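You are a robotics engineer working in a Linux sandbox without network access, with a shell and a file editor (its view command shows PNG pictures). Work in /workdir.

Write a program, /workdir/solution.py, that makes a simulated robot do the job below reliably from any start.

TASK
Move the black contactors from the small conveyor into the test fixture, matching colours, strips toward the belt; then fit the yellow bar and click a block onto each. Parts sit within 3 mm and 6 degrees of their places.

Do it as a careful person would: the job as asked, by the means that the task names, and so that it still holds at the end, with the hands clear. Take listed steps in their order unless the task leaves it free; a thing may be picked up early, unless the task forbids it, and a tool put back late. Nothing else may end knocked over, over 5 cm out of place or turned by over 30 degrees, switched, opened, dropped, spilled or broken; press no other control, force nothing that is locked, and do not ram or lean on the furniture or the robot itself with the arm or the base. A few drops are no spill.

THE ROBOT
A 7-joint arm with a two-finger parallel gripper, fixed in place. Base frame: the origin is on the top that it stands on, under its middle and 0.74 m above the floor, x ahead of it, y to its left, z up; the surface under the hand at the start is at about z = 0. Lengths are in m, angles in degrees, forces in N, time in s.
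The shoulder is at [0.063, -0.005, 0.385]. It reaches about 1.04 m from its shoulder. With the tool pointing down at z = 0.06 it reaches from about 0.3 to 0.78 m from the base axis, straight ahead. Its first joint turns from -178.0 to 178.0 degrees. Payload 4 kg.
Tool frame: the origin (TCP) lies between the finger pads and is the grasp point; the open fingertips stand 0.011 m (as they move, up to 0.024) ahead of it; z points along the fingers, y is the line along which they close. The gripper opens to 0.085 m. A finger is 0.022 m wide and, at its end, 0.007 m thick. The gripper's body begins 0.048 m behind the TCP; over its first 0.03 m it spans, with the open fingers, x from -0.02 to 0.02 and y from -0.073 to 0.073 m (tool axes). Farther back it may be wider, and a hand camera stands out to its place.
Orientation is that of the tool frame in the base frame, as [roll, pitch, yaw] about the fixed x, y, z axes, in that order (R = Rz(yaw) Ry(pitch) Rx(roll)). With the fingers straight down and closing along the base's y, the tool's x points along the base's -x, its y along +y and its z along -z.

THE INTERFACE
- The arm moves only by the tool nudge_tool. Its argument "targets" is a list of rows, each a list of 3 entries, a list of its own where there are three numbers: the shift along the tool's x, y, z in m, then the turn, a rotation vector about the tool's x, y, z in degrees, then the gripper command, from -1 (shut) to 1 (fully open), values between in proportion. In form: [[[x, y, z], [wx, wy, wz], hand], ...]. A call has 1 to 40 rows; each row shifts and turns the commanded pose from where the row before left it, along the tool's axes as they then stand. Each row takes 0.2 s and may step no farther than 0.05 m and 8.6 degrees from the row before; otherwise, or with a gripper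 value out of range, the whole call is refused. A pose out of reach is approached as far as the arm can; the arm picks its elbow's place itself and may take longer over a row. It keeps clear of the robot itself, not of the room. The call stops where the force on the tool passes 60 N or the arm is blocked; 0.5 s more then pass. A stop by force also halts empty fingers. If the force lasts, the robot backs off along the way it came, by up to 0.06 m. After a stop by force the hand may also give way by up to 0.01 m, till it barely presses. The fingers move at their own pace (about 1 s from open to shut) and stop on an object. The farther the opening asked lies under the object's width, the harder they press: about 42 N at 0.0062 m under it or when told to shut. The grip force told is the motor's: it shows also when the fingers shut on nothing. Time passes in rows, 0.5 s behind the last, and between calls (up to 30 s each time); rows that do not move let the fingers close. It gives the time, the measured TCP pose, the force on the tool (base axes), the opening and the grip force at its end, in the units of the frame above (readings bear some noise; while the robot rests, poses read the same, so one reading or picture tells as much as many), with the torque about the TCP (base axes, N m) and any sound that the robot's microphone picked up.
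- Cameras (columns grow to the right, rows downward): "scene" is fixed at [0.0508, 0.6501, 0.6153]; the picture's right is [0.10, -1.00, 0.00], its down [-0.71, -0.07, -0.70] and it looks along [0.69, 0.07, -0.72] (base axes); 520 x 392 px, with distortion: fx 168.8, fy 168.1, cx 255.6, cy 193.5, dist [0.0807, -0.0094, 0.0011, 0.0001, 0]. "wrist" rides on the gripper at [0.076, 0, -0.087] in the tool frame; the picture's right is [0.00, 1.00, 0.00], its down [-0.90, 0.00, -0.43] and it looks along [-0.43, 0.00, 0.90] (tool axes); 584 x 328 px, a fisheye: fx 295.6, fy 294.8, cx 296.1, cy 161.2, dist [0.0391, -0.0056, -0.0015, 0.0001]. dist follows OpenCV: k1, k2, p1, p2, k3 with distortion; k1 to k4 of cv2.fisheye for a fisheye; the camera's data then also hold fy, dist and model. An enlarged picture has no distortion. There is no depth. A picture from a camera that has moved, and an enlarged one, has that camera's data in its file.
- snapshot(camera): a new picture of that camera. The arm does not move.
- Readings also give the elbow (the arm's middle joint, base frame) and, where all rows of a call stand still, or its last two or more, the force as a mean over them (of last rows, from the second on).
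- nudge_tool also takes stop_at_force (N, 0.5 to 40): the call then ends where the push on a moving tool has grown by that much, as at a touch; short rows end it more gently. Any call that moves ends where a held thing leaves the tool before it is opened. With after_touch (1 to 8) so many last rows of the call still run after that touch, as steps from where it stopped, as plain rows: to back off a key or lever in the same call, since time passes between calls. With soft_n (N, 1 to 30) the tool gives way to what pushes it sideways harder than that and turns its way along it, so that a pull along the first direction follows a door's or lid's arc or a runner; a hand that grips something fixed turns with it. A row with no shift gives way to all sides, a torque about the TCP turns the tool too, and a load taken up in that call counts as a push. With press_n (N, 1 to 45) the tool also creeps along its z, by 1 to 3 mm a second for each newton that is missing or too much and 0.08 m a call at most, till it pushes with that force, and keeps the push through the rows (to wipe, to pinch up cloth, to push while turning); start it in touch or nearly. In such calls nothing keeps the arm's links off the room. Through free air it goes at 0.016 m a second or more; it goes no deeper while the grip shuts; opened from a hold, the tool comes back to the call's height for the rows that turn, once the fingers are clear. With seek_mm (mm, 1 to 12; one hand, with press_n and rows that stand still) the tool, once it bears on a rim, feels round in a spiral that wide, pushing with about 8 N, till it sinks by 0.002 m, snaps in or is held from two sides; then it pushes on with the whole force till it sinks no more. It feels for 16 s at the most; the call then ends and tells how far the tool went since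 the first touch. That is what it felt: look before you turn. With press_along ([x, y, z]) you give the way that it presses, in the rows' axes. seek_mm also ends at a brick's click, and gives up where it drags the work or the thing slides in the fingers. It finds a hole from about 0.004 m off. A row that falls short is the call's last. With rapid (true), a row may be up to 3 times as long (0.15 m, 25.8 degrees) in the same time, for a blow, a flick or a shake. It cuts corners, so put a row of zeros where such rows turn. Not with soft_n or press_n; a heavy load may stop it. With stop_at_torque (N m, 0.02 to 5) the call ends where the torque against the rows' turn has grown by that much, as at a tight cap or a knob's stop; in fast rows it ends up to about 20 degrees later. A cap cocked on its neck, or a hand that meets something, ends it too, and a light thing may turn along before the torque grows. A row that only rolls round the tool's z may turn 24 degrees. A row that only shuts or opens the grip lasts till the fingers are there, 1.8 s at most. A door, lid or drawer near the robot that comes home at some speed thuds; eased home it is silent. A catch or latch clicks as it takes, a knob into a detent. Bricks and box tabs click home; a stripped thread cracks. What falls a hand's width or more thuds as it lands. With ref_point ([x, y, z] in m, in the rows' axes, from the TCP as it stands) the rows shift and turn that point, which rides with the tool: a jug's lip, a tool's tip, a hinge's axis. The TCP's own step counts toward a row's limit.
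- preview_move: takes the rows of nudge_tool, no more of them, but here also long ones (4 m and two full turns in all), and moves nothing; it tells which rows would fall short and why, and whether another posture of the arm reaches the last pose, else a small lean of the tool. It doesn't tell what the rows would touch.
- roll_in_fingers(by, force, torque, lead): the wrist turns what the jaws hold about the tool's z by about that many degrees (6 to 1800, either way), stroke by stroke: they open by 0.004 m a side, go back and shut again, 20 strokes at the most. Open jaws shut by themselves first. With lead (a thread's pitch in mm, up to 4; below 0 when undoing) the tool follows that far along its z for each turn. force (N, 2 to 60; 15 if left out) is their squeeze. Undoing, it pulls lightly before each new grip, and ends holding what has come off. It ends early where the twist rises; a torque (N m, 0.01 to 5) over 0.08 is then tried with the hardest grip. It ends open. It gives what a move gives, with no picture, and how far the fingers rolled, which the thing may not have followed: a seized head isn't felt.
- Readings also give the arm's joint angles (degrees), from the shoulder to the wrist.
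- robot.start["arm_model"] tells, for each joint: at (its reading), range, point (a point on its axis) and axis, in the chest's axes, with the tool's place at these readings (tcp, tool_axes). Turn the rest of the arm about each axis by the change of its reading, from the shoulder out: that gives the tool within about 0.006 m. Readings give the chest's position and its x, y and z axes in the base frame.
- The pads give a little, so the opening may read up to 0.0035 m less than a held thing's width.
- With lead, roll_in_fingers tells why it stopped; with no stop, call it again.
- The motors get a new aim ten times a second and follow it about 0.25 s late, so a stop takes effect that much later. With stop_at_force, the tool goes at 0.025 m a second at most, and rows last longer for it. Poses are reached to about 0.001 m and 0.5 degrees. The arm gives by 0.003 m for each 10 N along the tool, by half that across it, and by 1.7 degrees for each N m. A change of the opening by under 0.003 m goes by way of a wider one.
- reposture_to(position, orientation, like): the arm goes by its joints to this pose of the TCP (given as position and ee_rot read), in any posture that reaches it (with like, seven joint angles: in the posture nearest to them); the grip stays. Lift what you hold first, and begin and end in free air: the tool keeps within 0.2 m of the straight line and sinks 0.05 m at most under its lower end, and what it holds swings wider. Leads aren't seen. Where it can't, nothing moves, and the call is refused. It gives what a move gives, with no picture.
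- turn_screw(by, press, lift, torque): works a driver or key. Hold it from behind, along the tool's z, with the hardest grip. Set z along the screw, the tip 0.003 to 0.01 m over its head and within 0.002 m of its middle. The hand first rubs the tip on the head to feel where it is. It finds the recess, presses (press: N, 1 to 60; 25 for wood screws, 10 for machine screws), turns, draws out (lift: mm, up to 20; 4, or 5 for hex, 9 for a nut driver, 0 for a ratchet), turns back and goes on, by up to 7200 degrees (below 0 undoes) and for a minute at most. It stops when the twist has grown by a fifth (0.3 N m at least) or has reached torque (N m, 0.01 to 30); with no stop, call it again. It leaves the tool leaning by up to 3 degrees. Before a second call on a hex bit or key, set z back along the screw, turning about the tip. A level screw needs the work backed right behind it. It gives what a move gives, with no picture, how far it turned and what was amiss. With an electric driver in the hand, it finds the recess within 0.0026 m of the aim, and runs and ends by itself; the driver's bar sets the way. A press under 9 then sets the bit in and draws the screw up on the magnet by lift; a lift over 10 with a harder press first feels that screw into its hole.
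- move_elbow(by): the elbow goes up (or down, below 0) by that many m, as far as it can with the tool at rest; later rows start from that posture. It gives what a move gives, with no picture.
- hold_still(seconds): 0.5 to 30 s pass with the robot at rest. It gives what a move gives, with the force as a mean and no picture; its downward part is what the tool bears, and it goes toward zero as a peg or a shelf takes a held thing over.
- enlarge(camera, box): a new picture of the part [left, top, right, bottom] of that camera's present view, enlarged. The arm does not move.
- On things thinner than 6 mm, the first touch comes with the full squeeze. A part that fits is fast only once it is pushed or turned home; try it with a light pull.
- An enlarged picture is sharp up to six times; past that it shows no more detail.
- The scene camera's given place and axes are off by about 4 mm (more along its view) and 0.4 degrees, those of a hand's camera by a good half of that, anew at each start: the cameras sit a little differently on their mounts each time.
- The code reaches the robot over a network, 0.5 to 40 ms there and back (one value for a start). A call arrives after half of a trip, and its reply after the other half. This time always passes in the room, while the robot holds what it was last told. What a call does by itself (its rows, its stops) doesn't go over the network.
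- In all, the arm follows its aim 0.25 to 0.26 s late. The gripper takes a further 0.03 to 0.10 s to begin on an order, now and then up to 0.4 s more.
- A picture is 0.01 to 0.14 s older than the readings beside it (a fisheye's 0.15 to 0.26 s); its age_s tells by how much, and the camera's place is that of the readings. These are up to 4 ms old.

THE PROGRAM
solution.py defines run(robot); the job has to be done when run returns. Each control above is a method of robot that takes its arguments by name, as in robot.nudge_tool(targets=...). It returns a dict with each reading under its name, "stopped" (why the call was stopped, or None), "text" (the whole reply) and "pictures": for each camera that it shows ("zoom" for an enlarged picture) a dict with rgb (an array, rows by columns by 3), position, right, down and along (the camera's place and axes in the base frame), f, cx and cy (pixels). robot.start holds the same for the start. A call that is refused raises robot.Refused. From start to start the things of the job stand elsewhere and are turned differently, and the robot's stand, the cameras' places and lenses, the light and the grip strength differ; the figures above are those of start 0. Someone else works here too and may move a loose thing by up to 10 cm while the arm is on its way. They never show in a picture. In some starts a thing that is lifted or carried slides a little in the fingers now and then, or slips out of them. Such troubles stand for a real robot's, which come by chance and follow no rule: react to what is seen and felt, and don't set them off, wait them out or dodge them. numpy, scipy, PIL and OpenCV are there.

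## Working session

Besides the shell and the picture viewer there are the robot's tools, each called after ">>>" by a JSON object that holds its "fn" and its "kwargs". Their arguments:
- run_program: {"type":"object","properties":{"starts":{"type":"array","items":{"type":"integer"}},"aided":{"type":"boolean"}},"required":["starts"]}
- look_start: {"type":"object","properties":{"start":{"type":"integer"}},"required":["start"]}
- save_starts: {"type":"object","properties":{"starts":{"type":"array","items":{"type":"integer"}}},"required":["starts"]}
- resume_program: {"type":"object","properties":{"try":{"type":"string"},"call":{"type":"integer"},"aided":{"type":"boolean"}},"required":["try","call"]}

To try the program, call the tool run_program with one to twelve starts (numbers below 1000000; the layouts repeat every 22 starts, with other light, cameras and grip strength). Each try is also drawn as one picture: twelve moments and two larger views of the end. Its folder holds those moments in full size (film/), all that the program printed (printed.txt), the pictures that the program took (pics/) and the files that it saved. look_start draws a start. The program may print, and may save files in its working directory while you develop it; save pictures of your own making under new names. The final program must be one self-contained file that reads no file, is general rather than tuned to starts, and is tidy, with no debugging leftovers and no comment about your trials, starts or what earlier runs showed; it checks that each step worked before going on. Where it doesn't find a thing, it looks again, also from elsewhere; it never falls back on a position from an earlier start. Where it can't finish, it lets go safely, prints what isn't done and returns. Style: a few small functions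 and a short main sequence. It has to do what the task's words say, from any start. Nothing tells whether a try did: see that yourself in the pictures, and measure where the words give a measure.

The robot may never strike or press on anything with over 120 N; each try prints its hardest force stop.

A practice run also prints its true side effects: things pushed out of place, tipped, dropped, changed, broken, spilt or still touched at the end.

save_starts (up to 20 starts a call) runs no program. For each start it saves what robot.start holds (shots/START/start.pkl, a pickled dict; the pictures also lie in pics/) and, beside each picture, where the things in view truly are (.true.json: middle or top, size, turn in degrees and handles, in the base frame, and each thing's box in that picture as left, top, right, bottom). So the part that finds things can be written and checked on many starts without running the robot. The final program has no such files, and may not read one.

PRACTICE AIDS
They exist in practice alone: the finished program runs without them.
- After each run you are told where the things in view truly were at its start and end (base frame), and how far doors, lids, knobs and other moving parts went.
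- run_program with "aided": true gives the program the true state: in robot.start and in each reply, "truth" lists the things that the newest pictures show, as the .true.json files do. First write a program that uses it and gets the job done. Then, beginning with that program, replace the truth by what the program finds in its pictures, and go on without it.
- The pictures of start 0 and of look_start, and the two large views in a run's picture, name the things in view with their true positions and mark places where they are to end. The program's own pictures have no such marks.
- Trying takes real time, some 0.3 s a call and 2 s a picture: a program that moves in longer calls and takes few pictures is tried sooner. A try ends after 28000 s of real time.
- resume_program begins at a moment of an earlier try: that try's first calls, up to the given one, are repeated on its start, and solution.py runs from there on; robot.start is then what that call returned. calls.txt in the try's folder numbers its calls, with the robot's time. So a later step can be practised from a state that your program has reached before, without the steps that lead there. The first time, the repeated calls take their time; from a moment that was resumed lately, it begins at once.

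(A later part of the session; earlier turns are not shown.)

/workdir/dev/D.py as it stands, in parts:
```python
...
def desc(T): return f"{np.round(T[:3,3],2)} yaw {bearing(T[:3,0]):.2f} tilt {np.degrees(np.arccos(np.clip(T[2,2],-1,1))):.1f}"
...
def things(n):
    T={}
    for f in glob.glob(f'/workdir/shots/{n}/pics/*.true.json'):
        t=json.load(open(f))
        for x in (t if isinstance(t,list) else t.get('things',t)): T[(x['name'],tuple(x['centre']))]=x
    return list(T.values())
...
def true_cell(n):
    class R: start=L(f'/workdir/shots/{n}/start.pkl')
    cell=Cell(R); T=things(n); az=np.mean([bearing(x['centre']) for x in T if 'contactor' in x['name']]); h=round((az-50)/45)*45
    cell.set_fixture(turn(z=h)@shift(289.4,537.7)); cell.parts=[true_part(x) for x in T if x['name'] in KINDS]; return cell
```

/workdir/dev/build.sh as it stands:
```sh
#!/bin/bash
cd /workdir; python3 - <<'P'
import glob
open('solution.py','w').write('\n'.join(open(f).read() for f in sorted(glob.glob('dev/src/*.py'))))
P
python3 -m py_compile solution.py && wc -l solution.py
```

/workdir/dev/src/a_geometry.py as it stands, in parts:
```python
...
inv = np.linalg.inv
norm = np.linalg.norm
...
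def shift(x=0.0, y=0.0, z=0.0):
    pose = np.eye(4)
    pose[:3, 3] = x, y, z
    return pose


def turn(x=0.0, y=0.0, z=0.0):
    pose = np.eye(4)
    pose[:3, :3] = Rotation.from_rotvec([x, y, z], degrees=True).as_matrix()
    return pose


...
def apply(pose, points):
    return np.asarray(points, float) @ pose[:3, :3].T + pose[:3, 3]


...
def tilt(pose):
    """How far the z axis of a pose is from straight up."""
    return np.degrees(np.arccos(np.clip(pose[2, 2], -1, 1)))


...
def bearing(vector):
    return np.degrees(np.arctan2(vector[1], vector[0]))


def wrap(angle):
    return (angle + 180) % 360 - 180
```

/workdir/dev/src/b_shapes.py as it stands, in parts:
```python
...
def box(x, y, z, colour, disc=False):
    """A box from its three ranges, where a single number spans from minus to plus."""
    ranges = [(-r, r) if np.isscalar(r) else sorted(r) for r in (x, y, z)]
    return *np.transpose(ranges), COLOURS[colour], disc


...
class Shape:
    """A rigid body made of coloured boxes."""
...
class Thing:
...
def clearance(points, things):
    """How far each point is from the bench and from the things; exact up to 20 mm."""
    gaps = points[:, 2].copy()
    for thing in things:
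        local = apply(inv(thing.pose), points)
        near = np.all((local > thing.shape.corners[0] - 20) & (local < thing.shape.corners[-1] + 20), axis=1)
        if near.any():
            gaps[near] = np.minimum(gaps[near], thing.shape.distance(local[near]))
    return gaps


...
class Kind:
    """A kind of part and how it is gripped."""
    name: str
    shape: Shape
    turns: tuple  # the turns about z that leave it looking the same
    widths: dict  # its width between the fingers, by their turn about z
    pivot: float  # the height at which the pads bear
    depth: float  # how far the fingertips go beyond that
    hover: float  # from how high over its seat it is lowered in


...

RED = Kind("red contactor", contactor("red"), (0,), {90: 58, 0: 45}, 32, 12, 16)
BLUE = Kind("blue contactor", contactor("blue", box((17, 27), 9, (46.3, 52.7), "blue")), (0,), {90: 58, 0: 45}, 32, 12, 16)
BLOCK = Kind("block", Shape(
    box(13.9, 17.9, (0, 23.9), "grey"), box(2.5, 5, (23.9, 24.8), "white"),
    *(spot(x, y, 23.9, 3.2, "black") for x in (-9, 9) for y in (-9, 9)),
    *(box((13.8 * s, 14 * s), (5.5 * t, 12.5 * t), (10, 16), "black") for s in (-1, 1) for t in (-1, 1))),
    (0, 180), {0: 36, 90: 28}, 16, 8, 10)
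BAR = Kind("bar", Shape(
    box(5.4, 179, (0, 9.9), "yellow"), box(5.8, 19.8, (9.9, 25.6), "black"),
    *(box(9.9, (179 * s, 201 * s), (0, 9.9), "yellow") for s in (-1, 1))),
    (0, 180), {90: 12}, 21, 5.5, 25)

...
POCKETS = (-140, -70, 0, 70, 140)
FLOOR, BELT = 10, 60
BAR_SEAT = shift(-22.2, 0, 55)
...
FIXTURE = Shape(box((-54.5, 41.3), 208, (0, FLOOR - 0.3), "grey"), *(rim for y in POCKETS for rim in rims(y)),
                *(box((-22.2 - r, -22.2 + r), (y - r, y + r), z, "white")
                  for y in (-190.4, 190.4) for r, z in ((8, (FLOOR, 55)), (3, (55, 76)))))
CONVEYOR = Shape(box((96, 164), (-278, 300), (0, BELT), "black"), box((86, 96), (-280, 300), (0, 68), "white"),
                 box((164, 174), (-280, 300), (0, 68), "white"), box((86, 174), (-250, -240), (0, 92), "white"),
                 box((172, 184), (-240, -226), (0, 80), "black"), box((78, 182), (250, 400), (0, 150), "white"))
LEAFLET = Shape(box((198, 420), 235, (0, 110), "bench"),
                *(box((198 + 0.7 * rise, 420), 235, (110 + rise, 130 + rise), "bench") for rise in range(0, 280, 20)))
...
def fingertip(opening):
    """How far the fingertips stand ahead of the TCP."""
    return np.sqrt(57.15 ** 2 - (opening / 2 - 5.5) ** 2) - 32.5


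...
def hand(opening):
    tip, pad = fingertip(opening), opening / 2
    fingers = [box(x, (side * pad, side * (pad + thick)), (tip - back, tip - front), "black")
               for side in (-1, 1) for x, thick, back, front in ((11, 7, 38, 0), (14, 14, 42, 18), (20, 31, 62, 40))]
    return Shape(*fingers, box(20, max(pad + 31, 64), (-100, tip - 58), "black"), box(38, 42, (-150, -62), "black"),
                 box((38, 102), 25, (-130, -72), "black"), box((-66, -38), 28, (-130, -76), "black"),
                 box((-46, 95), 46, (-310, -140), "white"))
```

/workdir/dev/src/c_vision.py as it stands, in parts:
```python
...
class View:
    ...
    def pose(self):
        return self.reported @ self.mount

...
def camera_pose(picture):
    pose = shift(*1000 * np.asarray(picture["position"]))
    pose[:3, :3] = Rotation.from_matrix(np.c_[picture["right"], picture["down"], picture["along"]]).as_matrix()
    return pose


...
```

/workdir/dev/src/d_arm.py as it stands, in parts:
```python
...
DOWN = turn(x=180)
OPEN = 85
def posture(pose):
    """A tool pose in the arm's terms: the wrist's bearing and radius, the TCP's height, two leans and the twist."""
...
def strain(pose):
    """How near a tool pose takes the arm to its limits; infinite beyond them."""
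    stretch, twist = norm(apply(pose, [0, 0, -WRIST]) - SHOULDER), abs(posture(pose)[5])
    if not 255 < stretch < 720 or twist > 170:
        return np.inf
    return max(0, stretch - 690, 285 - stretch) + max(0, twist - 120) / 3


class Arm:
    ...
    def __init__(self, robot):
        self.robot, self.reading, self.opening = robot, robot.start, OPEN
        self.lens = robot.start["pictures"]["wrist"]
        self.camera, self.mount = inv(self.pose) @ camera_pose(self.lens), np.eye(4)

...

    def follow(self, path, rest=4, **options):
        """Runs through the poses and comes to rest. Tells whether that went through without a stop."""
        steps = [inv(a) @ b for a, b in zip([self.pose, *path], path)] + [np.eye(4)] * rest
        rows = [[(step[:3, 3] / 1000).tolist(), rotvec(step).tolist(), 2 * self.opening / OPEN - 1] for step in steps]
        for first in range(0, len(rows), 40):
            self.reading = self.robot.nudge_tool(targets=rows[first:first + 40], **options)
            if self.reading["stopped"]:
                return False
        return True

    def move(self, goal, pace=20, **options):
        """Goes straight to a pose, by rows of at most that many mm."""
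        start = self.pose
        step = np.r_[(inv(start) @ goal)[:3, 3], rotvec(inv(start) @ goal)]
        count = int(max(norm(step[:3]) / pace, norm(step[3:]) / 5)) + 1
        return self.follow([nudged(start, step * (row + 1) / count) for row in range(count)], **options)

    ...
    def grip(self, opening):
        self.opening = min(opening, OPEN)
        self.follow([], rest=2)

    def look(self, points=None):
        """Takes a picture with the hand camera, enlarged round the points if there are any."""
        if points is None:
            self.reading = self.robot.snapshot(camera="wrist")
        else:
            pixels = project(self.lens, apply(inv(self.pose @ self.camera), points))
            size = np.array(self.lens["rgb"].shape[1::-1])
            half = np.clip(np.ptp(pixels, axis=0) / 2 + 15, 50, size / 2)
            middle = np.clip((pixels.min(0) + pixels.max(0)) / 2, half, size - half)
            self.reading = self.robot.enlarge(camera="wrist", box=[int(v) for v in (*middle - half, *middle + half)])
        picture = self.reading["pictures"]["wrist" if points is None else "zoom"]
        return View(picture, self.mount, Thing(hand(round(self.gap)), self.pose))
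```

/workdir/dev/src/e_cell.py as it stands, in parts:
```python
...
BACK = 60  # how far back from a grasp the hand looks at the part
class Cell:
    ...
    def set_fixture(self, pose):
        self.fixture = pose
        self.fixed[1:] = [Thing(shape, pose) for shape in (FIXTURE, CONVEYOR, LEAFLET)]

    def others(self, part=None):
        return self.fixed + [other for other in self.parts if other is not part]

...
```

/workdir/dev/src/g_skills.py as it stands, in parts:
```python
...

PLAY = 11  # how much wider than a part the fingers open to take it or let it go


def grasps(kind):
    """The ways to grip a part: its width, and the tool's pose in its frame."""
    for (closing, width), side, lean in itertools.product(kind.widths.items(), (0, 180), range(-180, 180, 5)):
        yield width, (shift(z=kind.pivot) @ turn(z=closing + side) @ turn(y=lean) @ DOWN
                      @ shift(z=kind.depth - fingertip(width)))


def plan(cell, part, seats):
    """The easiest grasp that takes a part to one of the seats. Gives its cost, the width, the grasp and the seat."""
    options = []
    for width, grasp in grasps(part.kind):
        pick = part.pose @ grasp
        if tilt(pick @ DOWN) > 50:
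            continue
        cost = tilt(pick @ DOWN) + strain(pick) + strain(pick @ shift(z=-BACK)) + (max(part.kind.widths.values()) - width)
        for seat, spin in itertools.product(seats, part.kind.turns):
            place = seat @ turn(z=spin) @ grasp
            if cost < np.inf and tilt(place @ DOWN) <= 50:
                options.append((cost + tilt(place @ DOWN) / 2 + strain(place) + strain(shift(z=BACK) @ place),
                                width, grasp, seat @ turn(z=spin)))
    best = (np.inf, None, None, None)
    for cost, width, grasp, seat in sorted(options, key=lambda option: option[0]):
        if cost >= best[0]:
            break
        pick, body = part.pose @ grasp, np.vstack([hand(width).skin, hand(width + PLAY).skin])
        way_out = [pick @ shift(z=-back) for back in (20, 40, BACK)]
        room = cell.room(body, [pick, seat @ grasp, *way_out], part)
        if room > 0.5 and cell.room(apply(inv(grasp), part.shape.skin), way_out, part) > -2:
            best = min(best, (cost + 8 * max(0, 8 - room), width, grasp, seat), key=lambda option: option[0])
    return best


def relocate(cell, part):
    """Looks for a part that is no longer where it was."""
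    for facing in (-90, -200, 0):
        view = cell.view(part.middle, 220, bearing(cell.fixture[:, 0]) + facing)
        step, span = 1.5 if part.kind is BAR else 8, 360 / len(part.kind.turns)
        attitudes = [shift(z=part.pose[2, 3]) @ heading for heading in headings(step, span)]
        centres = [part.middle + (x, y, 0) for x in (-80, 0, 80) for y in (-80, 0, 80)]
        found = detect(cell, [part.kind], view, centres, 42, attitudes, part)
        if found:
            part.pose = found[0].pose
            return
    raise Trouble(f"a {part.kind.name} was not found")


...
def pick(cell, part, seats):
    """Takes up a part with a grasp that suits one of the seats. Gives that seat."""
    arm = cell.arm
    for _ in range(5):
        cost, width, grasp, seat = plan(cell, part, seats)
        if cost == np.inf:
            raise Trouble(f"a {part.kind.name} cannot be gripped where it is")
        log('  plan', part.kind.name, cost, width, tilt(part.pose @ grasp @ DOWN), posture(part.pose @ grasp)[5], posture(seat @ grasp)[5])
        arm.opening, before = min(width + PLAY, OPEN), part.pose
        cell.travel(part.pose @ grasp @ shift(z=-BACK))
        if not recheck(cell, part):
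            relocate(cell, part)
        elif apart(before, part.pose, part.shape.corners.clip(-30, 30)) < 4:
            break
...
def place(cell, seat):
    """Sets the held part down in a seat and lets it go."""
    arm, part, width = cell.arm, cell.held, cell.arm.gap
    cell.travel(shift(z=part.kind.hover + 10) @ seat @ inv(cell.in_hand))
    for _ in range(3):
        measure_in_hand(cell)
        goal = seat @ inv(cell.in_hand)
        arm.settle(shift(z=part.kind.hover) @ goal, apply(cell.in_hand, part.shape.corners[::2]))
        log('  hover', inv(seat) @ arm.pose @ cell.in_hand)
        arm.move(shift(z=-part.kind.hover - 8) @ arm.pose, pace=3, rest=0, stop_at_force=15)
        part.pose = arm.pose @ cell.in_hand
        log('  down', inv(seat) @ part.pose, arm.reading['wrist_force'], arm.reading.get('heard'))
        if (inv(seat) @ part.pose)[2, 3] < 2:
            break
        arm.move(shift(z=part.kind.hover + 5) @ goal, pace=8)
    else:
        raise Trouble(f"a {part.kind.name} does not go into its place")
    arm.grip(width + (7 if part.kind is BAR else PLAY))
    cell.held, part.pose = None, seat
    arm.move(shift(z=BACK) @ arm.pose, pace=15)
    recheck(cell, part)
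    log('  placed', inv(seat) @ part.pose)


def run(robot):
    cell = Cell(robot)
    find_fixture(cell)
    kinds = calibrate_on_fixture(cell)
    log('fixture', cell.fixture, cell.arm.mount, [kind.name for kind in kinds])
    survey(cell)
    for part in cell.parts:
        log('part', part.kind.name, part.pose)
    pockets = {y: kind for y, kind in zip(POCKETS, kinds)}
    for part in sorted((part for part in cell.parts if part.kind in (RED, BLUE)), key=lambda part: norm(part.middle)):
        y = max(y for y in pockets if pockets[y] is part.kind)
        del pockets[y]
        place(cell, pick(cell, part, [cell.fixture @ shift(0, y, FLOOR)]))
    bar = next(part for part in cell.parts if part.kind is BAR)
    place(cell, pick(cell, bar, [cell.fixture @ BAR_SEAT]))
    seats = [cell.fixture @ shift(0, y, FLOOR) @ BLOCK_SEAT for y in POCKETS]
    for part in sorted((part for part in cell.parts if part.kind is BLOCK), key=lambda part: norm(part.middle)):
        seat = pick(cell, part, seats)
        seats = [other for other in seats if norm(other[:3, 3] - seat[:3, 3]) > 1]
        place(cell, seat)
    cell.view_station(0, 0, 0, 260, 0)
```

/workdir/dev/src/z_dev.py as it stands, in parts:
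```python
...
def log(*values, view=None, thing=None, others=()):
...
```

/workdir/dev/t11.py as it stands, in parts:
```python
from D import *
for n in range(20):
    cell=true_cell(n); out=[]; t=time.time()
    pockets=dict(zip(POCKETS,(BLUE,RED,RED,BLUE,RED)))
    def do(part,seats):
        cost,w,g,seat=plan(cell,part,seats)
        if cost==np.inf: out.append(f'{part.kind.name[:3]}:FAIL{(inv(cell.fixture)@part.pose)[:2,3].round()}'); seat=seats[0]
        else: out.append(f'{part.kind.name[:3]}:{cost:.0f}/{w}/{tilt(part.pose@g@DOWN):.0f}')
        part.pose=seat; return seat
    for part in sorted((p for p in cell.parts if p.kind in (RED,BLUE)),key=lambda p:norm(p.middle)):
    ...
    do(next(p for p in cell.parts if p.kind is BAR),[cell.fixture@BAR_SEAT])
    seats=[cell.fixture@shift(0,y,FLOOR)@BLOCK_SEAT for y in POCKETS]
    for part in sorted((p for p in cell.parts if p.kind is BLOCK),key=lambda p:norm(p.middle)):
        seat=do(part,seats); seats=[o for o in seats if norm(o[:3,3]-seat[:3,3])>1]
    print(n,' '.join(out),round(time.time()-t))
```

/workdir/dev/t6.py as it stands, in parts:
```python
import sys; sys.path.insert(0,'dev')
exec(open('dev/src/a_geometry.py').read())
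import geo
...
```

```bash
cd /workdir; python3 - <<'E'
p='dev/src/b_shapes.py'; s=open(p).read()
a=s.index('CONVEYOR = '); b=s.index('STAND = ')
s=s[:a]+'''CONVEYOR = Shape(box((88, 174), (-276, 300), (0, 54), "white"), box((96, 166), (-274, 300), (54, BELT), "black"),
                 box((88, 96), (-243, 300), (54, 66), "white"), box((166, 174), (-243, 300), (54, 66), "white"),
                 box((86, 175), (-252, -243), (54, 86), "white"), box((174, 186), (-240, -226), (54, 78), "black"),
                 box((78, 182), (250, 400), (0, 150), "white"), box((196, 420), 235, (0, 110), "bench"))
LEAFLET, LEAFLET_POSE = Shape(box((0, 60), 235, (0, 340), "bench")), shift(194, 0, 110) @ turn(y=35)
'''+s[b:]
s=s.replace("((11, 7, 38, 0), (14, 14, 42, 18), (20, 31, 62, 40))","((11, 7, 38, 0), (14, 14, 42, 18), (14, 23, 46, 32), (20, 31, 62, 43))")
s=s.replace('''    hover: float''','''    play: float  # how much wider than the part the fingers open round it
    hover: float''')
s=s.replace("32, 12, 16)","32, 12, 12, 16)").replace("16, 8, 10)","16, 8, 10, 10)").replace("21, 5.5, 25)","21, 5.5, 8, 25)")
open(p,'w').write(s)
p='dev/src/e_cell.py'; s=open(p).read()
s=s.replace("[Thing(shape, pose) for shape in (FIXTURE, CONVEYOR, LEAFLET)]","Thing(FIXTURE, pose), Thing(CONVEYOR, pose), Thing(LEAFLET, pose @ LEAFLET_POSE)")
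open(p,'w').write(s)
p='dev/src/g_skills.py'; s=open(p).read()
s=s.replace('''PLAY = 11  # how much wider than a part the fingers open to take it or let it go


''','')
s=s.replace("(7 if part.kind is BAR else PLAY)","PLAY").replace("PLAY","part.kind.play")
s=s.replace("(max(part.kind.widths.values()) - width)","2 * (max(part.kind.widths.values()) - width)")
a=s.index("    for part in sorted((part for part in cell.parts if part.kind is BLOCK)"); b=s.index("        seat = pick(cell, part, seats)")
s=s[:a]+'''    blocks = [part for part in cell.parts if part.kind is BLOCK]
    while blocks:
        part = max(blocks, key=lambda block: np.nan_to_num(plan(cell, block, seats)[0], posinf=-1))
        blocks.remove(part)
'''+s[b:]
open(p,'w').write(s)
p='dev/t11.py'; s=open(p).read()
s=s.replace("    for part in sorted((p for p in cell.parts if p.kind is BLOCK),key=lambda p:norm(p.middle)):\n","""    blocks=[p for p in cell.parts if p.kind is BLOCK]
    while blocks:
        part=max(blocks,key=lambda b:np.nan_to_num(plan(cell,b,seats)[0],posinf=-1)); blocks.remove(part)
""")
open(p,'w').write(s)
E
python3 dev/t11.py
```

```text
0 blu:9/58/0 red:20/58/5 blu:36/58/5 red:35/58/0 red:85/58/20 bar:FAIL[-142.  -27.] blo:49/28/10 blo:0/36/0 blo:0/36/0 blo:21/36/0 blo:34/28/5 31
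1 blu:9/58/0 red:11/58/0 blu:36/58/5 red:9/58/0 red:65/58/10 bar:FAIL[-106.   59.] blo:43/36/15 blo:16/28/0 blo:0/36/0 blo:0/36/0 blo:21/36/0 21
2 blu:9/58/0 red:23/58/0 blu:31/58/0 red:9/58/0 red:53/58/10 bar:FAIL[-103.  -18.] blo:69/36/25 blo:16/28/0 blo:0/36/0 blo:0/36/0 blo:21/36/0 20
3 blu:9/58/0 red:18/58/5 blu:25/58/0 red:9/58/0 red:75/58/15 bar:FAIL[-136.   56.] blo:59/28/15 blo:31/28/5 blo:16/28/0 blo:21/36/0 blo:34/28/5 28
4 blu:9/58/0 red:20/58/5 blu:25/58/0 red:17/58/0 red:75/58/15 bar:FAIL[-101.   83.] blo:43/36/15 blo:15/36/5 blo:0/36/0 blo:21/36/0 blo:53/36/10 11
5 blu:25/58/5 red:35/58/5 blu:25/58/0 red:0/58/0 red:90/58/20 bar:FAIL[-140.   -1.] blo:76/36/15 blo:26/36/0 blo:15/36/5 blo:21/36/0 blo:34/28/5 36
6 blu:1/58/0 red:11/58/0 blu:14/58/0 red:24/58/0 red:75/58/15 bar:FAIL[-127.  -22.] blo:62/36/20 blo:43/36/15 blo:16/28/0 blo:14/36/0 blo:26/36/5 19
7 blu:9/58/0 red:40/58/5 blu:16/58/0 red:15/58/5 red:75/58/15 bar:FAIL[-120.   39.] blo:31/36/10 blo:16/28/0 blo:0/36/0 blo:21/36/0 blo:34/28/5 16
8 blu:9/58/0 red:18/58/0 blu:37/58/5 red:16/58/0 red:66/58/10 bar:FAIL[-128.   38.] blo:62/36/20 blo:45/28/10 blo:17/36/5 blo:15/36/5 blo:23/36/0 29
9 blu:29/58/0 red:15/58/5 blu:33/58/0 red:13/58/0 red:59/58/15 bar:FAIL[-151.   -6.] blo:29/36/10 blo:6/36/0 blo:0/36/0 blo:21/36/0 blo:34/28/5 11
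10 blu:2/58/0 red:25/58/0 blu:44/58/0 red:30/58/0 red:56/58/10 bar:FAIL[-103.   58.] blo:56/28/5 blo:45/28/10 blo:16/28/0 blo:9/36/0 blo:21/36/0 27
11 blu:9/58/0 red:15/58/5 blu:51/58/0 red:13/58/0 red:131/58/15 bar:FAIL[-136.  -17.] blo:24/28/0 blo:9/36/0 blo:2/36/0 blo:21/36/0 blo:50/28/5 15
12 blu:9/58/0 red:32/58/5 blu:25/58/0 red:13/58/0 red:67/58/15 bar:FAIL[-148.   30.] blo:38/36/10 blo:30/36/10 blo:0/36/0 blo:21/36/0 blo:34/28/5 24
13 blu:9/58/0 red:35/58/5 blu:20/58/0 red:36/58/0 red:FAIL[131. 182.] bar:FAIL[-129.   49.] blo:67/36/20 blo:16/28/0 blo:15/36/5 blo:21/36/0 blo:FAIL[ 113. -296.] 59
14 blu:9/58/0 red:4/58/0 blu:21/58/0 red:9/58/0 red:64/58/10 bar:FAIL[-128.   10.] blo:29/36/10 blo:16/28/0 blo:3/36/0 blo:0/36/0 blo:21/36/0 21
15 blu:9/58/0 red:13/58/0 blu:46/58/5 red:2/58/0 red:49/58/10 bar:FAIL[-140.    2.] blo:57/36/20 blo:43/36/15 blo:15/36/5 blo:0/36/0 blo:21/36/0 19
16 blu:9/58/0 red:34/58/5 blu:30/58/0 red:16/58/5 red:75/58/15 bar:FAIL[-139.   30.] blo:55/36/15 blo:45/36/15 blo:16/28/0 blo:26/36/5 blo:51/28/5 27
17 blu:9/58/0 red:15/58/5 blu:25/58/0 red:13/58/0 red:75/58/15 bar:FAIL[-131.   11.] blo:69/36/25 blo:16/28/0 blo:15/36/5 blo:21/36/0 blo:FAIL[  65. -258.] 51
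18 blu:9/58/0 red:0/58/0 blu:31/58/5 red:9/58/0 red:56/58/10 bar:FAIL[-114.  -12.] blo:72/28/20 blo:56/36/20 blo:43/36/15 blo:24/28/0 blo:0/36/0 25
19 blu:9/58/0 red:11/58/0 blu:16/58/0 red:7/58/0 red:47/58/10 bar:FAIL[-152.  -14.] blo:29/36/10 blo:23/36/5 blo:16/28/0 blo:15/36/5 blo:21/36/0 17
```

```bash
cd /workdir; cat > dev/t14.py <<'E'
from D import *
def why(cell,part,pose,w):
    body=np.vstack([hand(w).skin,hand(w+part.kind.play).skin]); P=apply(pose,body); g=clearance(P,cell.others(part)); i=g.argmin()
    return f'room {g[i]:.1f} tool{body[i]} fx{apply(inv(cell.fixture),P[i])}'
cell=true_cell(0)
for p,y in zip([p for p in cell.parts if p.kind in(RED,BLUE)],POCKETS): p.pose=cell.fixture@shift(0,y,FLOOR)
bar=[p for p in cell.parts if p.kind is BAR][0]
for w,g in grasps(BAR):
    if tilt(g@DOWN)<1: print(why(cell,bar,bar.pose@g,w),why(cell,bar,cell.fixture@BAR_SEAT@g,w))
for n,xy in ((13,(131,182)),(13,(113,-296)),(17,(65,-258))):
    cell=true_cell(n); part=min(cell.parts,key=lambda p:norm((inv(cell.fixture)@p.pose)[:2,3]-xy)); cell.parts=[part]; print(n,desc(inv(cell.fixture)@part.pose))
    for w,g in grasps(part.kind):
        t=tilt(part.pose@g@DOWN)
        if t<41 and round(t)%10==0 and w in(58,36,28) and strain(part.pose@g)<np.inf and abs(posture(part.pose@g)[5])<91: print('  ',w,round(t),round(strain(part.pose@g)),why(cell,part,part.pose@g,w))
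E
python3 dev/t14.py
```

```text
room 15.5 tool[-11.   -13.    24.65] fx[-154.6   -38.58   15.5 ] room 0.2 tool[-5.5  17.   24.47] fx[-5.2  -5.5  70.68]
room 15.5 tool[-11.   -13.    24.65] fx[-130.2   -14.82   15.5 ] room 0.2 tool[ -5.5  -17.    24.47] fx[-5.2   5.5  70.68]
13 [130.6 182.3  60. ] yaw -171.00 tilt 0.0
   58 40 0 room -5.5 tool[-20.    66.   -36.05] fx[202.57 149.78 112.58]
   58 30 0 room -5.0 tool[-20.    66.   -26.55] fx[201.17 158.65 111.57]
   58 20 30 room -1.2 tool[-20.    66.   -26.55] fx[200.55 162.53 117.25]
13 [ 112.6 -295.7    0. ] yaw -22.00 tilt 0.0
   36 40 0 room -21.7 tool[ -7.  -46.  -10.1] fx[ 109.75 -244.93   30.93]
   36 30 0 room -20.7 tool[ -7.   -41.    -8.73] fx[ 111.21 -250.92   33.28]
   36 20 0 room -21.0 tool[-14.  -37.    3.9] fx[ 110.66 -255.01   21.89]
   36 10 0 room -21.0 tool[-14.  -37.   -4.1] fx[ 110.56 -254.97   32.64]
   36 0 0 room -19.9 tool[-14.  -37.    3.9] fx[ 113.48 -256.15   27.36]
   36 10 0 room -19.0 tool[-14.  -37.    3.9] fx[ 115.51 -256.97   29.62]
   36 20 0 room -18.1 tool[-14.  -37.    3.9] fx[ 117.87 -257.92   31.46]
   36 30 0 room -17.0 tool[-14.  -37.    3.9] fx[ 120.49 -258.98   32.84]
   36 40 0 room -16.8 tool[  0.  -46.  -10.1] fx[ 144.95 -259.16   35.43]
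   28 40 0 room -2.0 tool[ 11.   -26.    23.03] fx[  93.34 -273.96   17.69]
   28 30 0 room -2.1 tool[ 11.   -26.    23.03] fx[  93.38 -273.87   15.42]
   28 20 0 room -1.8 tool[ 11.   -26.    23.03] fx[  93.26 -274.15   13.17]
   28 10 0 room -2.0 tool[ 14.   -28.     6.01] fx[  91.15 -274.04   28.28]
   28 0 0 room -3.8 tool[ 14.   -28.   -17.99] fx[  91.88 -272.23   50.  ]
   28 10 0 room -7.2 tool[ 14.   -26.   -10.97] fx[  95.41 -268.83   40.14]
   28 20 0 room -12.0 tool[ 20.   -24.33 -18.99] fx[ 101.56 -258.06   42.05]
   28 30 0 room -17.7 tool[ 20.   -14.   -18.99] fx[ 112.66 -258.17   36.31]
   28 40 0 room -26.8 tool[  95.     46.   -201.82] fx[ 234.96 -115.63  121.8 ]
17 [  64.6 -257.7    0. ] yaw 58.00 tilt 0.0
   36 30 18 room -8.8 tool[11.  30.  21.9] fx[  96.85 -262.7    15.75]
   36 20 0 room -8.9 tool[14.   32.    5.27] fx[  96.9  -266.4    30.19]
   36 10 0 room -10.1 tool[14.   32.    5.27] fx[  98.12 -264.44   28.28]
   36 0 0 room -12.3 tool[14.   33.33 -8.73] fx[ 100.29 -263.49   40.  ]
   36 10 0 room -14.4 tool[14.   33.33 -8.73] fx[ 102.38 -260.14   37.2 ]
   36 20 0 room -17.1 tool[ 14.   37.  -12.1] fx[ 107.91 -258.21   36.92]
   36 30 0 room -20.6 tool[ 14.   37.  -12.1] fx[ 109.65 -255.42   32.7 ]
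   36 40 0 room -25.6 tool[102.  -25.  -86.5] fx[ 119.47 -122.71   28.39]
   28 20 0 room -2.8 tool[-14.    42.    -8.97] fx[  90.77 -224.53   44.26]
   28 30 0 room -2.5 tool[-20.    50.   -19.97] fx[  90.53 -214.94   57.16]
   28 40 0 room -3.9 tool[ 63.6  12.5 -72. ] fx[ -18.07 -191.3    42.54]
   28 10 0 room -6.9 tool[ 14.   -42.    -8.97] fx[  94.87 -227.09   43.03]
   28 0 0 room -10.7 tool[ 14.   -42.    -8.97] fx[  98.73 -229.5    40.98]
   28 10 0 room -14.2 tool[ 14.   -42.    -8.97] fx[ 102.23 -231.69   38.17]
   28 20 0 room -17.3 tool[ 14.   -42.    -8.97] fx[ 105.26 -233.58   34.69]
   28 30 0 room -19.7 tool[ 14.   -42.    -8.97] fx[ 107.73 -235.13   30.63]
   28 40 0 room -24.0 tool[ 20.   -45.   -18.99] fx[ 120.52 -239.58   29.96]
```

```bash
cd /workdir; python3 - <<'E'
p='dev/src/a_geometry.py'; s=open(p).read()
s=s.replace("pose[:3, :3] = Rotation.from_rotvec([x, y, z], degrees=True).as_matrix()","pose[:3, :3] = cv2.Rodrigues(np.radians([x, y, z]))[0]")
open(p,'w').write(s)
p='dev/src/b_shapes.py'; s=open(p).read()
s=s.replace('''    play: float  # how much wider than the part the fingers open round it
''','')
s=s.replace("32, 12, 12, 16)","32, 12, 16)").replace("16, 8, 10, 10)","16, 8, 10)").replace("21, 5.5, 8, 25)","21, 5, 25)")
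s=s.replace("shift(194, 0, 110)","shift(198, 0, 110)").replace("box((196, 420), 235, (0, 110)","box((198, 420), 235, (0, 110)")
s=s.replace('''    for thing in things:
        local = apply(inv(thing.pose), points)
        near = np.all((local > thing.shape.corners[0] - 20) & (local < thing.shape.corners[-1] + 20), axis=1)
        if near.any():''','''    for thing in things:
        local = apply(inv(thing.pose), points)
        near = (np.abs(local - thing.shape.middle) < thing.shape.corners[-1] - thing.shape.middle + 20).all(1)
        if near.any():''')
open(p,'w').write(s)
p='dev/src/g_skills.py'; s=open(p).read()
a=s.index("def grasps(kind):"); b=s.index("def relocate(")
s=s[:a]+'''RELEASE = 6  # how much wider than a part the fingers open to let it go
# Ways to fit the hand into a tight spot: their cost, the fingers' play round the part, a sideways and an upward shift.
SQUEEZES = ((0, 12, 0, 0), (15, 6, 0, 0), (25, 6, 0, 3), (30, 6, 6, 0), (30, 6, -6, 0), (50, 6, 11, 2), (50, 6, -11, 2))


@dataclass
class Plan:
    cost: float
    width: float = 0
    opening: float = 0
    grasp: np.ndarray = None  # the tool's pose in the part's frame
    seat: np.ndarray = None


def grasps(kind):
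    """The ways to grip a part: its width, and the tool's pose in its frame."""
    for (closing, width), side, lean in itertools.product(kind.widths.items(), (0, 180), range(-180, 180, 5)):
        yield width, (shift(z=kind.pivot) @ turn(z=closing + side) @ turn(y=lean) @ DOWN
                      @ shift(z=kind.depth - fingertip(width)))


def effort(pose, near):
    """How awkward it is for the arm to work at a pose and to get there from one near it."""
    lean = tilt(pose @ DOWN)
    return lean + strain(pose) + strain(near) if lean < 51 else np.inf


def crowding(room):
    return 8 * max(0, 7 - room) if room > 0.5 else np.inf


def plan(cell, part, seats):
    """The easiest way to take a part to one of the seats."""
    options = []
    for index, (width, grasp) in enumerate(grasps(part.kind)):
        cost = effort(part.pose @ grasp, part.pose @ grasp @ shift(z=-BACK)) + 2 * (max(part.kind.widths.values()) - width)
        for seat in [seat @ turn(z=spin) for seat in seats for spin in part.kind.turns if cost < np.inf]:
            options.append((cost + effort(seat @ grasp, shift(z=BACK) @ seat @ grasp), index, width, grasp, seat))
    best, at_part = Plan(np.inf), {}
    for cost, index, width, plain, seat in sorted(options, key=lambda option: option[0]):
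        for extra, play, aside, up in SQUEEZES:
            if cost + extra >= best.cost:
                break
            grasp = plain @ shift(aside, 0, -up)
            if (index, extra, aside) not in at_part:
                at_part[index, extra, aside] = crowding(room_to_pick(cell, part, grasp, width, width + play))
            total = cost + extra + at_part[index, extra, aside]
            if total < best.cost:
                total += crowding(cell.room(hand(width + RELEASE).skin, [seat @ grasp], part))
            if total < best.cost:
                best = Plan(total, width, width + play, grasp, seat)
    return best


def room_to_pick(cell, part, grasp, width, opening):
    """The clearance that the hand has while it takes a part out along its fingers."""
    pose = part.pose @ grasp
    room = cell.room(hand(opening).skin, [pose @ shift(z=fingertip(width) - fingertip(opening))], part)
    if room > 0:
        way_out = [pose @ shift(z=-back) for back in (15, 35, BACK)]
        room = min(room, cell.room(hand(opening).skin, way_out, part),
                   cell.room(apply(inv(grasp), part.shape.skin), way_out, part) + 7)
    return room


'''+s[b:]
s=s.replace('''        cost, width, grasp, seat = plan(cell, part, seats)
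        if cost == np.inf:''','''        way = plan(cell, part, seats)
        cost, width, grasp, seat = way.cost, way.width, way.grasp, way.seat
        if cost == np.inf:''')
s=s.replace("arm.opening, before = min(width + part.kind.play, OPEN), part.pose","arm.opening, before = way.opening, part.pose")
s=s.replace("        arm.grip(width + part.kind.play)\n        arm.move(goal @ shift(z=-BACK))","        arm.grip(way.opening)\n        arm.move(goal @ shift(z=-BACK))")
s=s.replace("arm.grip(width + part.kind.play)","arm.grip(width + RELEASE + 0.5)")
a=s.index("    blocks = [part for part in cell.parts if part.kind is BLOCK]"); b=s.index("        seat = pick(cell, part, seats)")
s=s[:a]+'''    blocks = [part for part in cell.parts if part.kind is BLOCK]
    for part in sorted(blocks, key=lambda block: -np.nan_to_num(plan(cell, block, seats).cost, posinf=-1)):
'''+s[b:]
open(p,'w').write(s)
p='dev/t11.py'; s=open(p).read()
s=s.replace("cost,w,g,seat=plan(cell,part,seats)","P=plan(cell,part,seats); cost,w,g,seat=P.cost,f'{P.width}+{P.opening-P.width}',P.grasp,P.seat")
s=s.replace("""    while blocks:
        part=max(blocks,key=lambda b:np.nan_to_num(plan(cell,b,seats)[0],posinf=-1)); blocks.remove(part)
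""","""    for part in sorted(blocks,key=lambda b:-np.nan_to_num(plan(cell,b,seats).cost,posinf=-1)):
""").replace("else: out.append(","elif cost>75: out.append(")
s=s.replace("    print(n,' '.join(out)","    print(n,[(apply(inv(cell.fixture),np.array(x['centre'])*1000).round()[:2],round(wrap(x['yaw']+90-bearing(cell.fixture[:,0]))),x['size'][1]) for x in things(n) if x['name']=='leaflet'][:1],' '.join(out)")
open(p,'w').write(s)
E
python3 dev/t11.py; dev/build.sh
```

```text
0 [(array([298.,  -7.]), -2, 0.193)] red:80/58+12/20 4
1 []  3
2 [] blo:76/36+6/25 3
3 [(array([297., -15.]), 0, 0.193)]  5
4 []  4
5 [] red:82/58+6/20 4
6 [(array([297., -15.]), 0, 0.193)]  4
7 []  4
8 [(array([297., -15.]), 0, 0.193)]  4
9 [(array([293., -17.]), -1, 0.193)]  3
10 [(array([296., -12.]), 0, 0.193)]  4
11 [] red:101/58+6/20 4
12 [(array([296., -15.]), 0, 0.193)]  4
13 [] red:129/58+6/25 blo:92/28+6/10 blo:76/36+6/25 7
14 [(array([298., -20.]), 0, 0.193)]  4
15 [(array([297., -15.]), 0, 0.193)]  3
16 [(array([296., -15.]), 0, 0.193)]  3
17 [] blo:172/28+6/20 blo:76/36+6/25 6
18 [(array([297., -15.]), 0, 0.193)] blo:81/28+6/20 3
19 [(array([296., -14.]), 0, 0.193)]  3
932 solution.py
```

>>> {"fn": "run_program", "kwargs": {"starts": [0], "aided": true}}

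```text
start 0: the program ran to its end; ended at 0 s after 1 calls; force stops 0; side effects: none; picture: runs/010_start0/film.png
truly, at the start (base frame, m): low volt contactor middle [0.42, 0.341, 0.091], turned -89.0 degrees; mini contactor middle [0.42, 0.423, 0.091], turned -91.0 degrees; low volt contactor middle [0.421, 0.496, 0.091], turned 96.0 degrees; mini contactor middle [0.424, 0.567, 0.091], turned -89.0 degrees; mini contactor middle [0.419, 0.705, 0.091], turned 87.0 degrees; clamping bar middle [0.147, 0.511, 0.013], turned -86.0 degrees; auxiliary block middle [0.213, 0.33, 0.012], turned -56.0 degrees; auxiliary block middle [0.219, 0.249, 0.012], turned -83.0 degrees; auxiliary block middle [0.36, 0.262, 0.012], turned 9.0 degrees; auxiliary block middle [0.303, 0.181, 0.012], turned -93.0 degrees; auxiliary block middle [0.286, 0.255, 0.012], turned -67.0 degrees; leaflet middle [0.587, 0.531, 0.243], turned -92.0 degrees
truly, at the end (base frame, m): low volt contactor middle [0.42, 0.341, 0.091], turned -89.0 degrees; mini contactor middle [0.42, 0.423, 0.091], turned -91.0 degrees; low volt contactor middle [0.421, 0.496, 0.091], turned 96.0 degrees; mini contactor middle [0.424, 0.567, 0.091], turned -89.0 degrees; mini contactor middle [0.419, 0.705, 0.091], turned 87.0 degrees; clamping bar middle [0.147, 0.511, 0.013], turned -86.0 degrees; auxiliary block middle [0.213, 0.33, 0.012], turned -56.0 degrees; auxiliary block middle [0.219, 0.249, 0.012], turned -83.0 degrees; auxiliary block middle [0.36, 0.262, 0.012], turned 9.0 degrees; auxiliary block middle [0.303, 0.181, 0.012], turned -93.0 degrees; auxiliary block middle [0.286, 0.255, 0.012], turned -67.0 degrees; leaflet middle [0.587, 0.531, 0.243], turned -92.0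 degrees
21, in find_fixture
    for view in scan(cell):
                ~~~~^^^^^^
  File "solution.py", line 612, in scan
    yield cell.arm.look()
          ~~~~~~~~~~~~~^^
  File "solution.py", line 535, in look
    return View(picture, self.mount, Thing(hand(round(self.gap)), self.pose))
                                                      ^^^^^^^^
  File "solution.py", line 495, in gap
    return 1000 * self.reading["finger_gap"]
                  ~~~~~~~~~~~~^^^^^^^^^^^^^^
KeyError: 'finger_gap'
```

```bash
cd /workdir; python3 - <<'E'
p='dev/src/d_arm.py'; s=open(p).read()
a=s.index("        self.robot, self.reading, self.opening"); b=s.index("    def follow(")
s=s[:a]+'''        self.robot, self.opening = robot, OPEN
        self.read(robot.start)
        self.lens = robot.start["pictures"]["wrist"]
        self.camera, self.mount = inv(self.pose) @ camera_pose(self.lens), np.eye(4)

    def read(self, reply):
        self.reading, self.gap, self.pose = reply, 1000 * reply["finger_gap"], shift(*1000 * np.asarray(reply["position"]))
        self.pose[:3, :3] = Rotation.from_euler("xyz", reply["ee_rot"], degrees=True).as_matrix()

'''+s[b:]
s=s.replace("self.reading = self.robot.nudge_tool(targets=rows[first:first + 40], **options)","self.read(self.robot.nudge_tool(targets=rows[first:first + 40], **options))")
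s=s.replace('''self.reading = self.robot.snapshot(camera="wrist")''','''picture = self.robot.snapshot(camera="wrist")["pictures"]["wrist"]''')
s=s.replace('''            self.reading = self.robot.enlarge(camera="wrist", box=[int(v) for v in (*middle - half, *middle + half)])
        picture = self.reading["pictures"]["wrist" if points is None else "zoom"]
''','''            frame = [int(edge) for edge in (*middle - half, *middle + half)]
            picture = self.robot.enlarge(camera="wrist", box=frame)["pictures"]["zoom"]
        log('     creep', inv(self.pose) @ camera_pose(picture) @ inv(self.camera))
        self.pose = camera_pose(picture) @ inv(self.camera)
''')
open(p,'w').write(s)
E
dev/build.sh
```

```text
929 solution.py
```

>>> {"fn": "run_program", "kwargs": {"starts": [0], "aided": true}}

```text
start 0: the program ran to its end; ended at 196 s after 83 calls; force stops 0; side effects: mini is still touched; picture: runs/011_start0/film.png
truly, at the start (base frame, m): low volt contactor middle [0.42, 0.341, 0.091], turned -89.0 degrees; mini contactor middle [0.42, 0.423, 0.091], turned -91.0 degrees; low volt contactor middle [0.421, 0.496, 0.091], turned 96.0 degrees; mini contactor middle [0.424, 0.567, 0.091], turned -89.0 degrees; mini contactor middle [0.419, 0.705, 0.091], turned 87.0 degrees; clamping bar middle [0.147, 0.511, 0.013], turned -86.0 degrees; auxiliary block middle [0.213, 0.33, 0.012], turned -56.0 degrees; auxiliary block middle [0.219, 0.249, 0.012], turned -83.0 degrees; auxiliary block middle [0.36, 0.262, 0.012], turned 9.0 degrees; auxiliary block middle [0.303, 0.181, 0.012], turned -93.0 degrees; auxiliary block middle [0.286, 0.255, 0.012], turned -67.0 degrees; leaflet middle [0.587, 0.531, 0.243], turned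 -92.0 degrees
truly, at the end (base frame, m): low volt contactor middle [0.29, 0.608, 0.041], turned -90.0 degrees; mini contactor middle [0.29, 0.678, 0.06], turned -90.0 degrees; low volt contactor middle [0.421, 0.496, 0.091], turned 96.0 degrees; mini contactor middle [0.424, 0.567, 0.091], turned -89.0 degrees; mini contactor middle [0.419, 0.705, 0.091], turned 87.0 degrees; clamping bar middle [0.147, 0.511, 0.013], turned -86.0 degrees; auxiliary block middle [0.213, 0.33, 0.012], turned -56.0 degrees; auxiliary block middle [0.219, 0.249, 0.012], turned -83.0 degrees; auxiliary block middle [0.36, 0.262, 0.012], turned 9.0 degrees; auxiliary block middle [0.303, 0.181, 0.012], turned -93.0 degrees; auxiliary block middle [0.286, 0.255, 0.012], turned -67.0 degrees; leaflet middle [0.587, 0.531, 0.243], turned -92.0 degrees
Traceback (most recent call last):
  File "solution.py", line 926, in run
    _run(_Spy(robot))
    ~~~~^^^^^^^^^^^^^
  File "solution.py", line 866, in run
    place(cell, pick(cell, part, [cell.fixture @ shift(0, y, FLOOR)]))
    ~~~~~^^^^^^^^^^^^^^^^^^^^^^^^^^^^^^^^^^^^^^^^^^^^^^^^^^^^^^^^^^^^^
  File "solution.py", line 846, in place
    raise Trouble(f"a {part.kind.name} does not go into its place")
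<run_path>.Trouble: a red contactor does not go into its place
```

```bash
cd /workdir; cut -c1-230 runs/011_start0/log.txt | grep -v "detect" | head -90; grep detect runs/011_start0/log.txt | awk '{printf "%s:%s ", $4, ($5=="contactor"?$6:$5)}'
```

```text
c1 t2      creep <0.1 -0.1 0.0 | 0.0 0.0 0.0> 
c3 t10      creep <0.5 -0.2 -0.4 | 0.0 0.0 0.0> 
c5 t15      creep <0.1 -0.2 -0.5 | 0.0 -0.0 0.0> 
c7 t19      creep <-0.1 -0.3 -0.5 | 0.0 -0.1 0.1> 
c9 t22      creep <-1.1 0.7 -0.6 | -0.1 -0.2 0.1> 
c11 t25      creep <-0.1 1.1 -0.3 | -0.1 -0.0 0.1> 
c13 t29      creep <-1.0 -0.1 -0.6 | 0.0 -0.1 0.1> 
c13 t30 fixture <289.5 537.5 0.0 | 0.0 0.0 0.0> <0.9 1.4 2.9 | -0.1 0.1 -0.2> ['blue contactor', 'red contactor', 'red contactor', 'blue contactor', 'red contactor'] 
c15 t33      creep <0.1 -0.3 -0.4 | -0.0 0.0 0.1> 
c17 t47      creep <0.0 -0.1 0.0 | 0.0 0.0 0.1> 
c19 t55      creep <-0.8 -0.6 -0.5 | 0.0 -0.1 0.1> 
c21 t69      creep <-0.9 0.9 -0.6 | -0.0 -0.1 0.0> 
c23 t81      creep <-0.2 -0.8 -0.5 | 0.0 -0.1 0.1> 
c23 t85 part red contactor <421.7 565.7 60.0 | 0.0 0.0 1.4> 
c23 t85 part red contactor <418.2 421.8 60.0 | -0.0 0.0 -3.0> 
c23 t85 part blue contactor <419.3 494.7 60.0 | -0.0 -0.0 -176.0> 
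c23 t85 part blue contactor <418.3 340.2 60.0 | 0.0 0.0 -0.9> 
c23 t85 part red contactor <418.0 704.4 60.0 | 0.0 -0.0 177.9> 
c23 t85 part bar <145.6 509.7 -0.0 | 0.0 -0.0 3.9> 
c23 t85 part block <301.3 181.3 0.0 | 0.0 0.0 -4.1> 
c23 t85 part block <359.3 261.5 0.0 | 0.0 0.0 -80.6> 
c23 t85   plan blue contactor 0.02 58 0.00 45.55 20.73 
c25 t90      creep <-0.9 -0.3 -0.5 | 0.1 -0.0 0.1> 
c25 t91   recheck blue contactor 0.76 <419.5 340.5 60.0 | -0.0 -0.0 0.6>  [o001]
c29 t94   gripped 57.70 <-0.9 0.4 -1.1 | 0.0 0.1 -0.2> 
c32 t100      creep <-0.9 -0.4 -0.4 | 0.1 -0.1 0.1> 
c32 t100   in hand blue contactor 0.77 <0.3 -0.1 0.9 | -0.0 -0.0 -0.1>  [o002]
c37 t105   hover <0.7 0.0 15.6 | 0.3 0.2 -0.3> 
c38 t106     ! nudge_tool stopped in row 8: the force on the tool changed by as much as was asked; the commanded pose now lies on the row's line, as far along as the tool got None [0.2903, 0.6066, 0.0577] 0.06 [0.5, 1.0, -1.7] 
c38 t106   down <0.3 0.5 6.1 | 0.3 0.2 -0.3> [0.5, 1.0, -1.7] None 
c40 t110      creep <-0.9 -0.3 -0.5 | 0.0 -0.1 0.1> 
c40 t110   in hand blue contactor 0.78 <-0.0 0.0 0.0 | -0.0 0.1 -0.0>  [o003]
c45 t114   hover <-0.8 0.0 16.6 | -0.1 -0.1 0.3> 
c46 t116   down <-0.1 0.4 -1.0 | -0.1 -0.0 0.2> [-1.6, -4.1, 7.4] None 
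c49 t119      creep <-0.6 -0.2 -0.6 | 0.1 -0.1 0.1> 
c49 t120   recheck blue contactor 0.81 <289.1 608.4 10.0 | 0.0 -0.0 -0.1>  [o004]
c49 t120   placed <-0.4 0.9 -0.0 | -0.0 -0.0 -0.1> 
c49 t120   plan red contactor 10.02 58 5.00 39.17 19.48 
c51 t123      creep <-0.9 -0.5 -0.4 | -0.0 -0.0 0.1> 
c51 t123   recheck red contactor 0.82 <419.3 422.9 60.0 | 0.0 -0.0 -1.7>  [o005]
c58 t128   gripped 57.50 <0.7 1.2 0.3 | 0.0 -0.0 -0.3> 
c61 t135      creep <-0.7 -0.3 -0.2 | 0.0 -0.1 0.1> 
c61 t135   in hand red contactor 0.73 <0.3 0.6 -1.8 | 0.1 -5.3 -0.0>  [o006]
c66 t139   hover <-0.4 -0.5 16.0 | -0.1 -0.0 -0.2> 
c67 t141     ! nudge_tool stopped in row 6: the force on the tool changed by as much as was asked; the commanded pose now lies on the row's line, as far along as the tool got None [0.2899, 0.6761, 0.0565] 0.06 [-0.2, -1.7, -0.5] 
c67 t141   down <-0.2 -1.6 9.0 | -0.3 -0.0 -0.2> [-0.2, -1.7, -0.5] None 
c69 t143      creep <-0.5 -0.4 -0.4 | 0.0 -0.1 0.0> 
c69 t143   in hand red contactor 0.70 <0.0 0.0 -0.0 | 0.0 -0.0 0.0>  [o007]
c73 t147   hover <0.4 -0.2 16.0 | -0.3 0.0 -0.2> 
c74 t148     ! nudge_tool stopped in row 6: the force on the tool changed by as much as was asked; the commanded pose now lies on the row's line, as far along as the tool got None [0.2902, 0.6764, 0.0567] 0.06 [0.2, -1.2, -0.2] 
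c74 t148   down <0.1 -1.4 9.2 | -0.5 0.0 -0.2> [0.2, -1.2, -0.2] None 
c76 t150      creep <-0.7 -0.2 -0.7 | 0.0 -0.0 0.1> 
c76 t151   in hand red contactor 0.71 <0.1 -0.1 -0.1 | 0.0 -0.0 0.1>  [o008]
c81 t155   hover <-0.4 0.5 16.4 | 0.2 0.2 0.3> 
c82 t157     ! nudge_tool stopped in row 7: the force on the tool changed by as much as was asked; the commanded pose now lies on the row's line, as far along as the tool got None [0.2898, 0.677, 0.0575] 0.06 [-1.0, -1.7, -0.2] 
c82 t157   down <-0.2 -0.2 10.1 | 0.3 -0.2 0.1> [-1.0, -1.7, -0.2] None 
c83 t158 Traceback (most recent call last):
  File "solution.py", line 926, in run
    _run(_Spy(robot))
    ~~~~^^^^^^^^^^^^^
  File "solution.py", line 866, in run
    place(cell, pick(cell, part, [cell.fixture @ shift(0, y, FLOOR)]))
    ~~~~~^^^^^^^^^^^^^^^^^^^^^^^^^^^^^^^^^^^^^^^^^^^^^^^^^^^^^^^^^^^^^
  File "solution.py", line 846, in place
    raise Trouble(f"a {part.kind.name} does not go into its place")
<run_path>.Trouble: a red contactor does not go into its place
 
c83 t158 end 
red:0.82 red:0.71 red:0.71 blue:0.66 blue:0.60 red:0.51 red:0.37 blue:0.36 blue:0.35 blue:0.33 blue:0.25 red:0.22 red:0.21 blue:0.17 blue:0.17 red:0.17 bar:0.70 block:0.51 block:0.51 block:0.44 block:0.39 block:0.38 block:0.29 block:0.21 block:0.21 block:0.20 block:0.17 block:0.14 block:0.13 block:0.13 block:0.12 block:0.12 block:0.10 block:0.07 block:0.06 block:0.04 block:0.04 block:0.02 block:0.02 block:0.01 block:0.01 block:0.00 block:0.00 block:0.00 block:0.00 block:0.00 block:0.00 block:0.00 block:0.00 block:0.00 block:0.00 block:0.00 block:0.00 block:0.00 block:0.00 block:0.00 block:0.31 block:0.28 block:0.26 block:0.25 block:0.22 block:0.22 block:0.22 block:0.19 block:0.18 block:0.15 block:0.15 block:0.14 block:0.12 block:0.11 block:0.10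 block:0.10 block:0.08 block:0.06 block:0.05 block:0.05 block:0.04 block:0.03 block:0.01 block:0.00 block:0.00 block:0.00 block:0.00 block:0.00 block:0.00 block:0.00 block:0.46 block:0.42 block:0.41 block:0.35 block:0.20 block:0.10 block:0.09 block:0.08 block:0.05 block:0.05 block:0.05 block:0.04 block:0.01 block:0.00 block:0.00 block:0.00 block:0.00 block:0.00 block:0.00 block:0.00 block:0.00 block:0.00 block:0.00 block:0.00 block:0.00 block:0.00 block:0.00 block:0.00 block:0.00 block:0.00 
```

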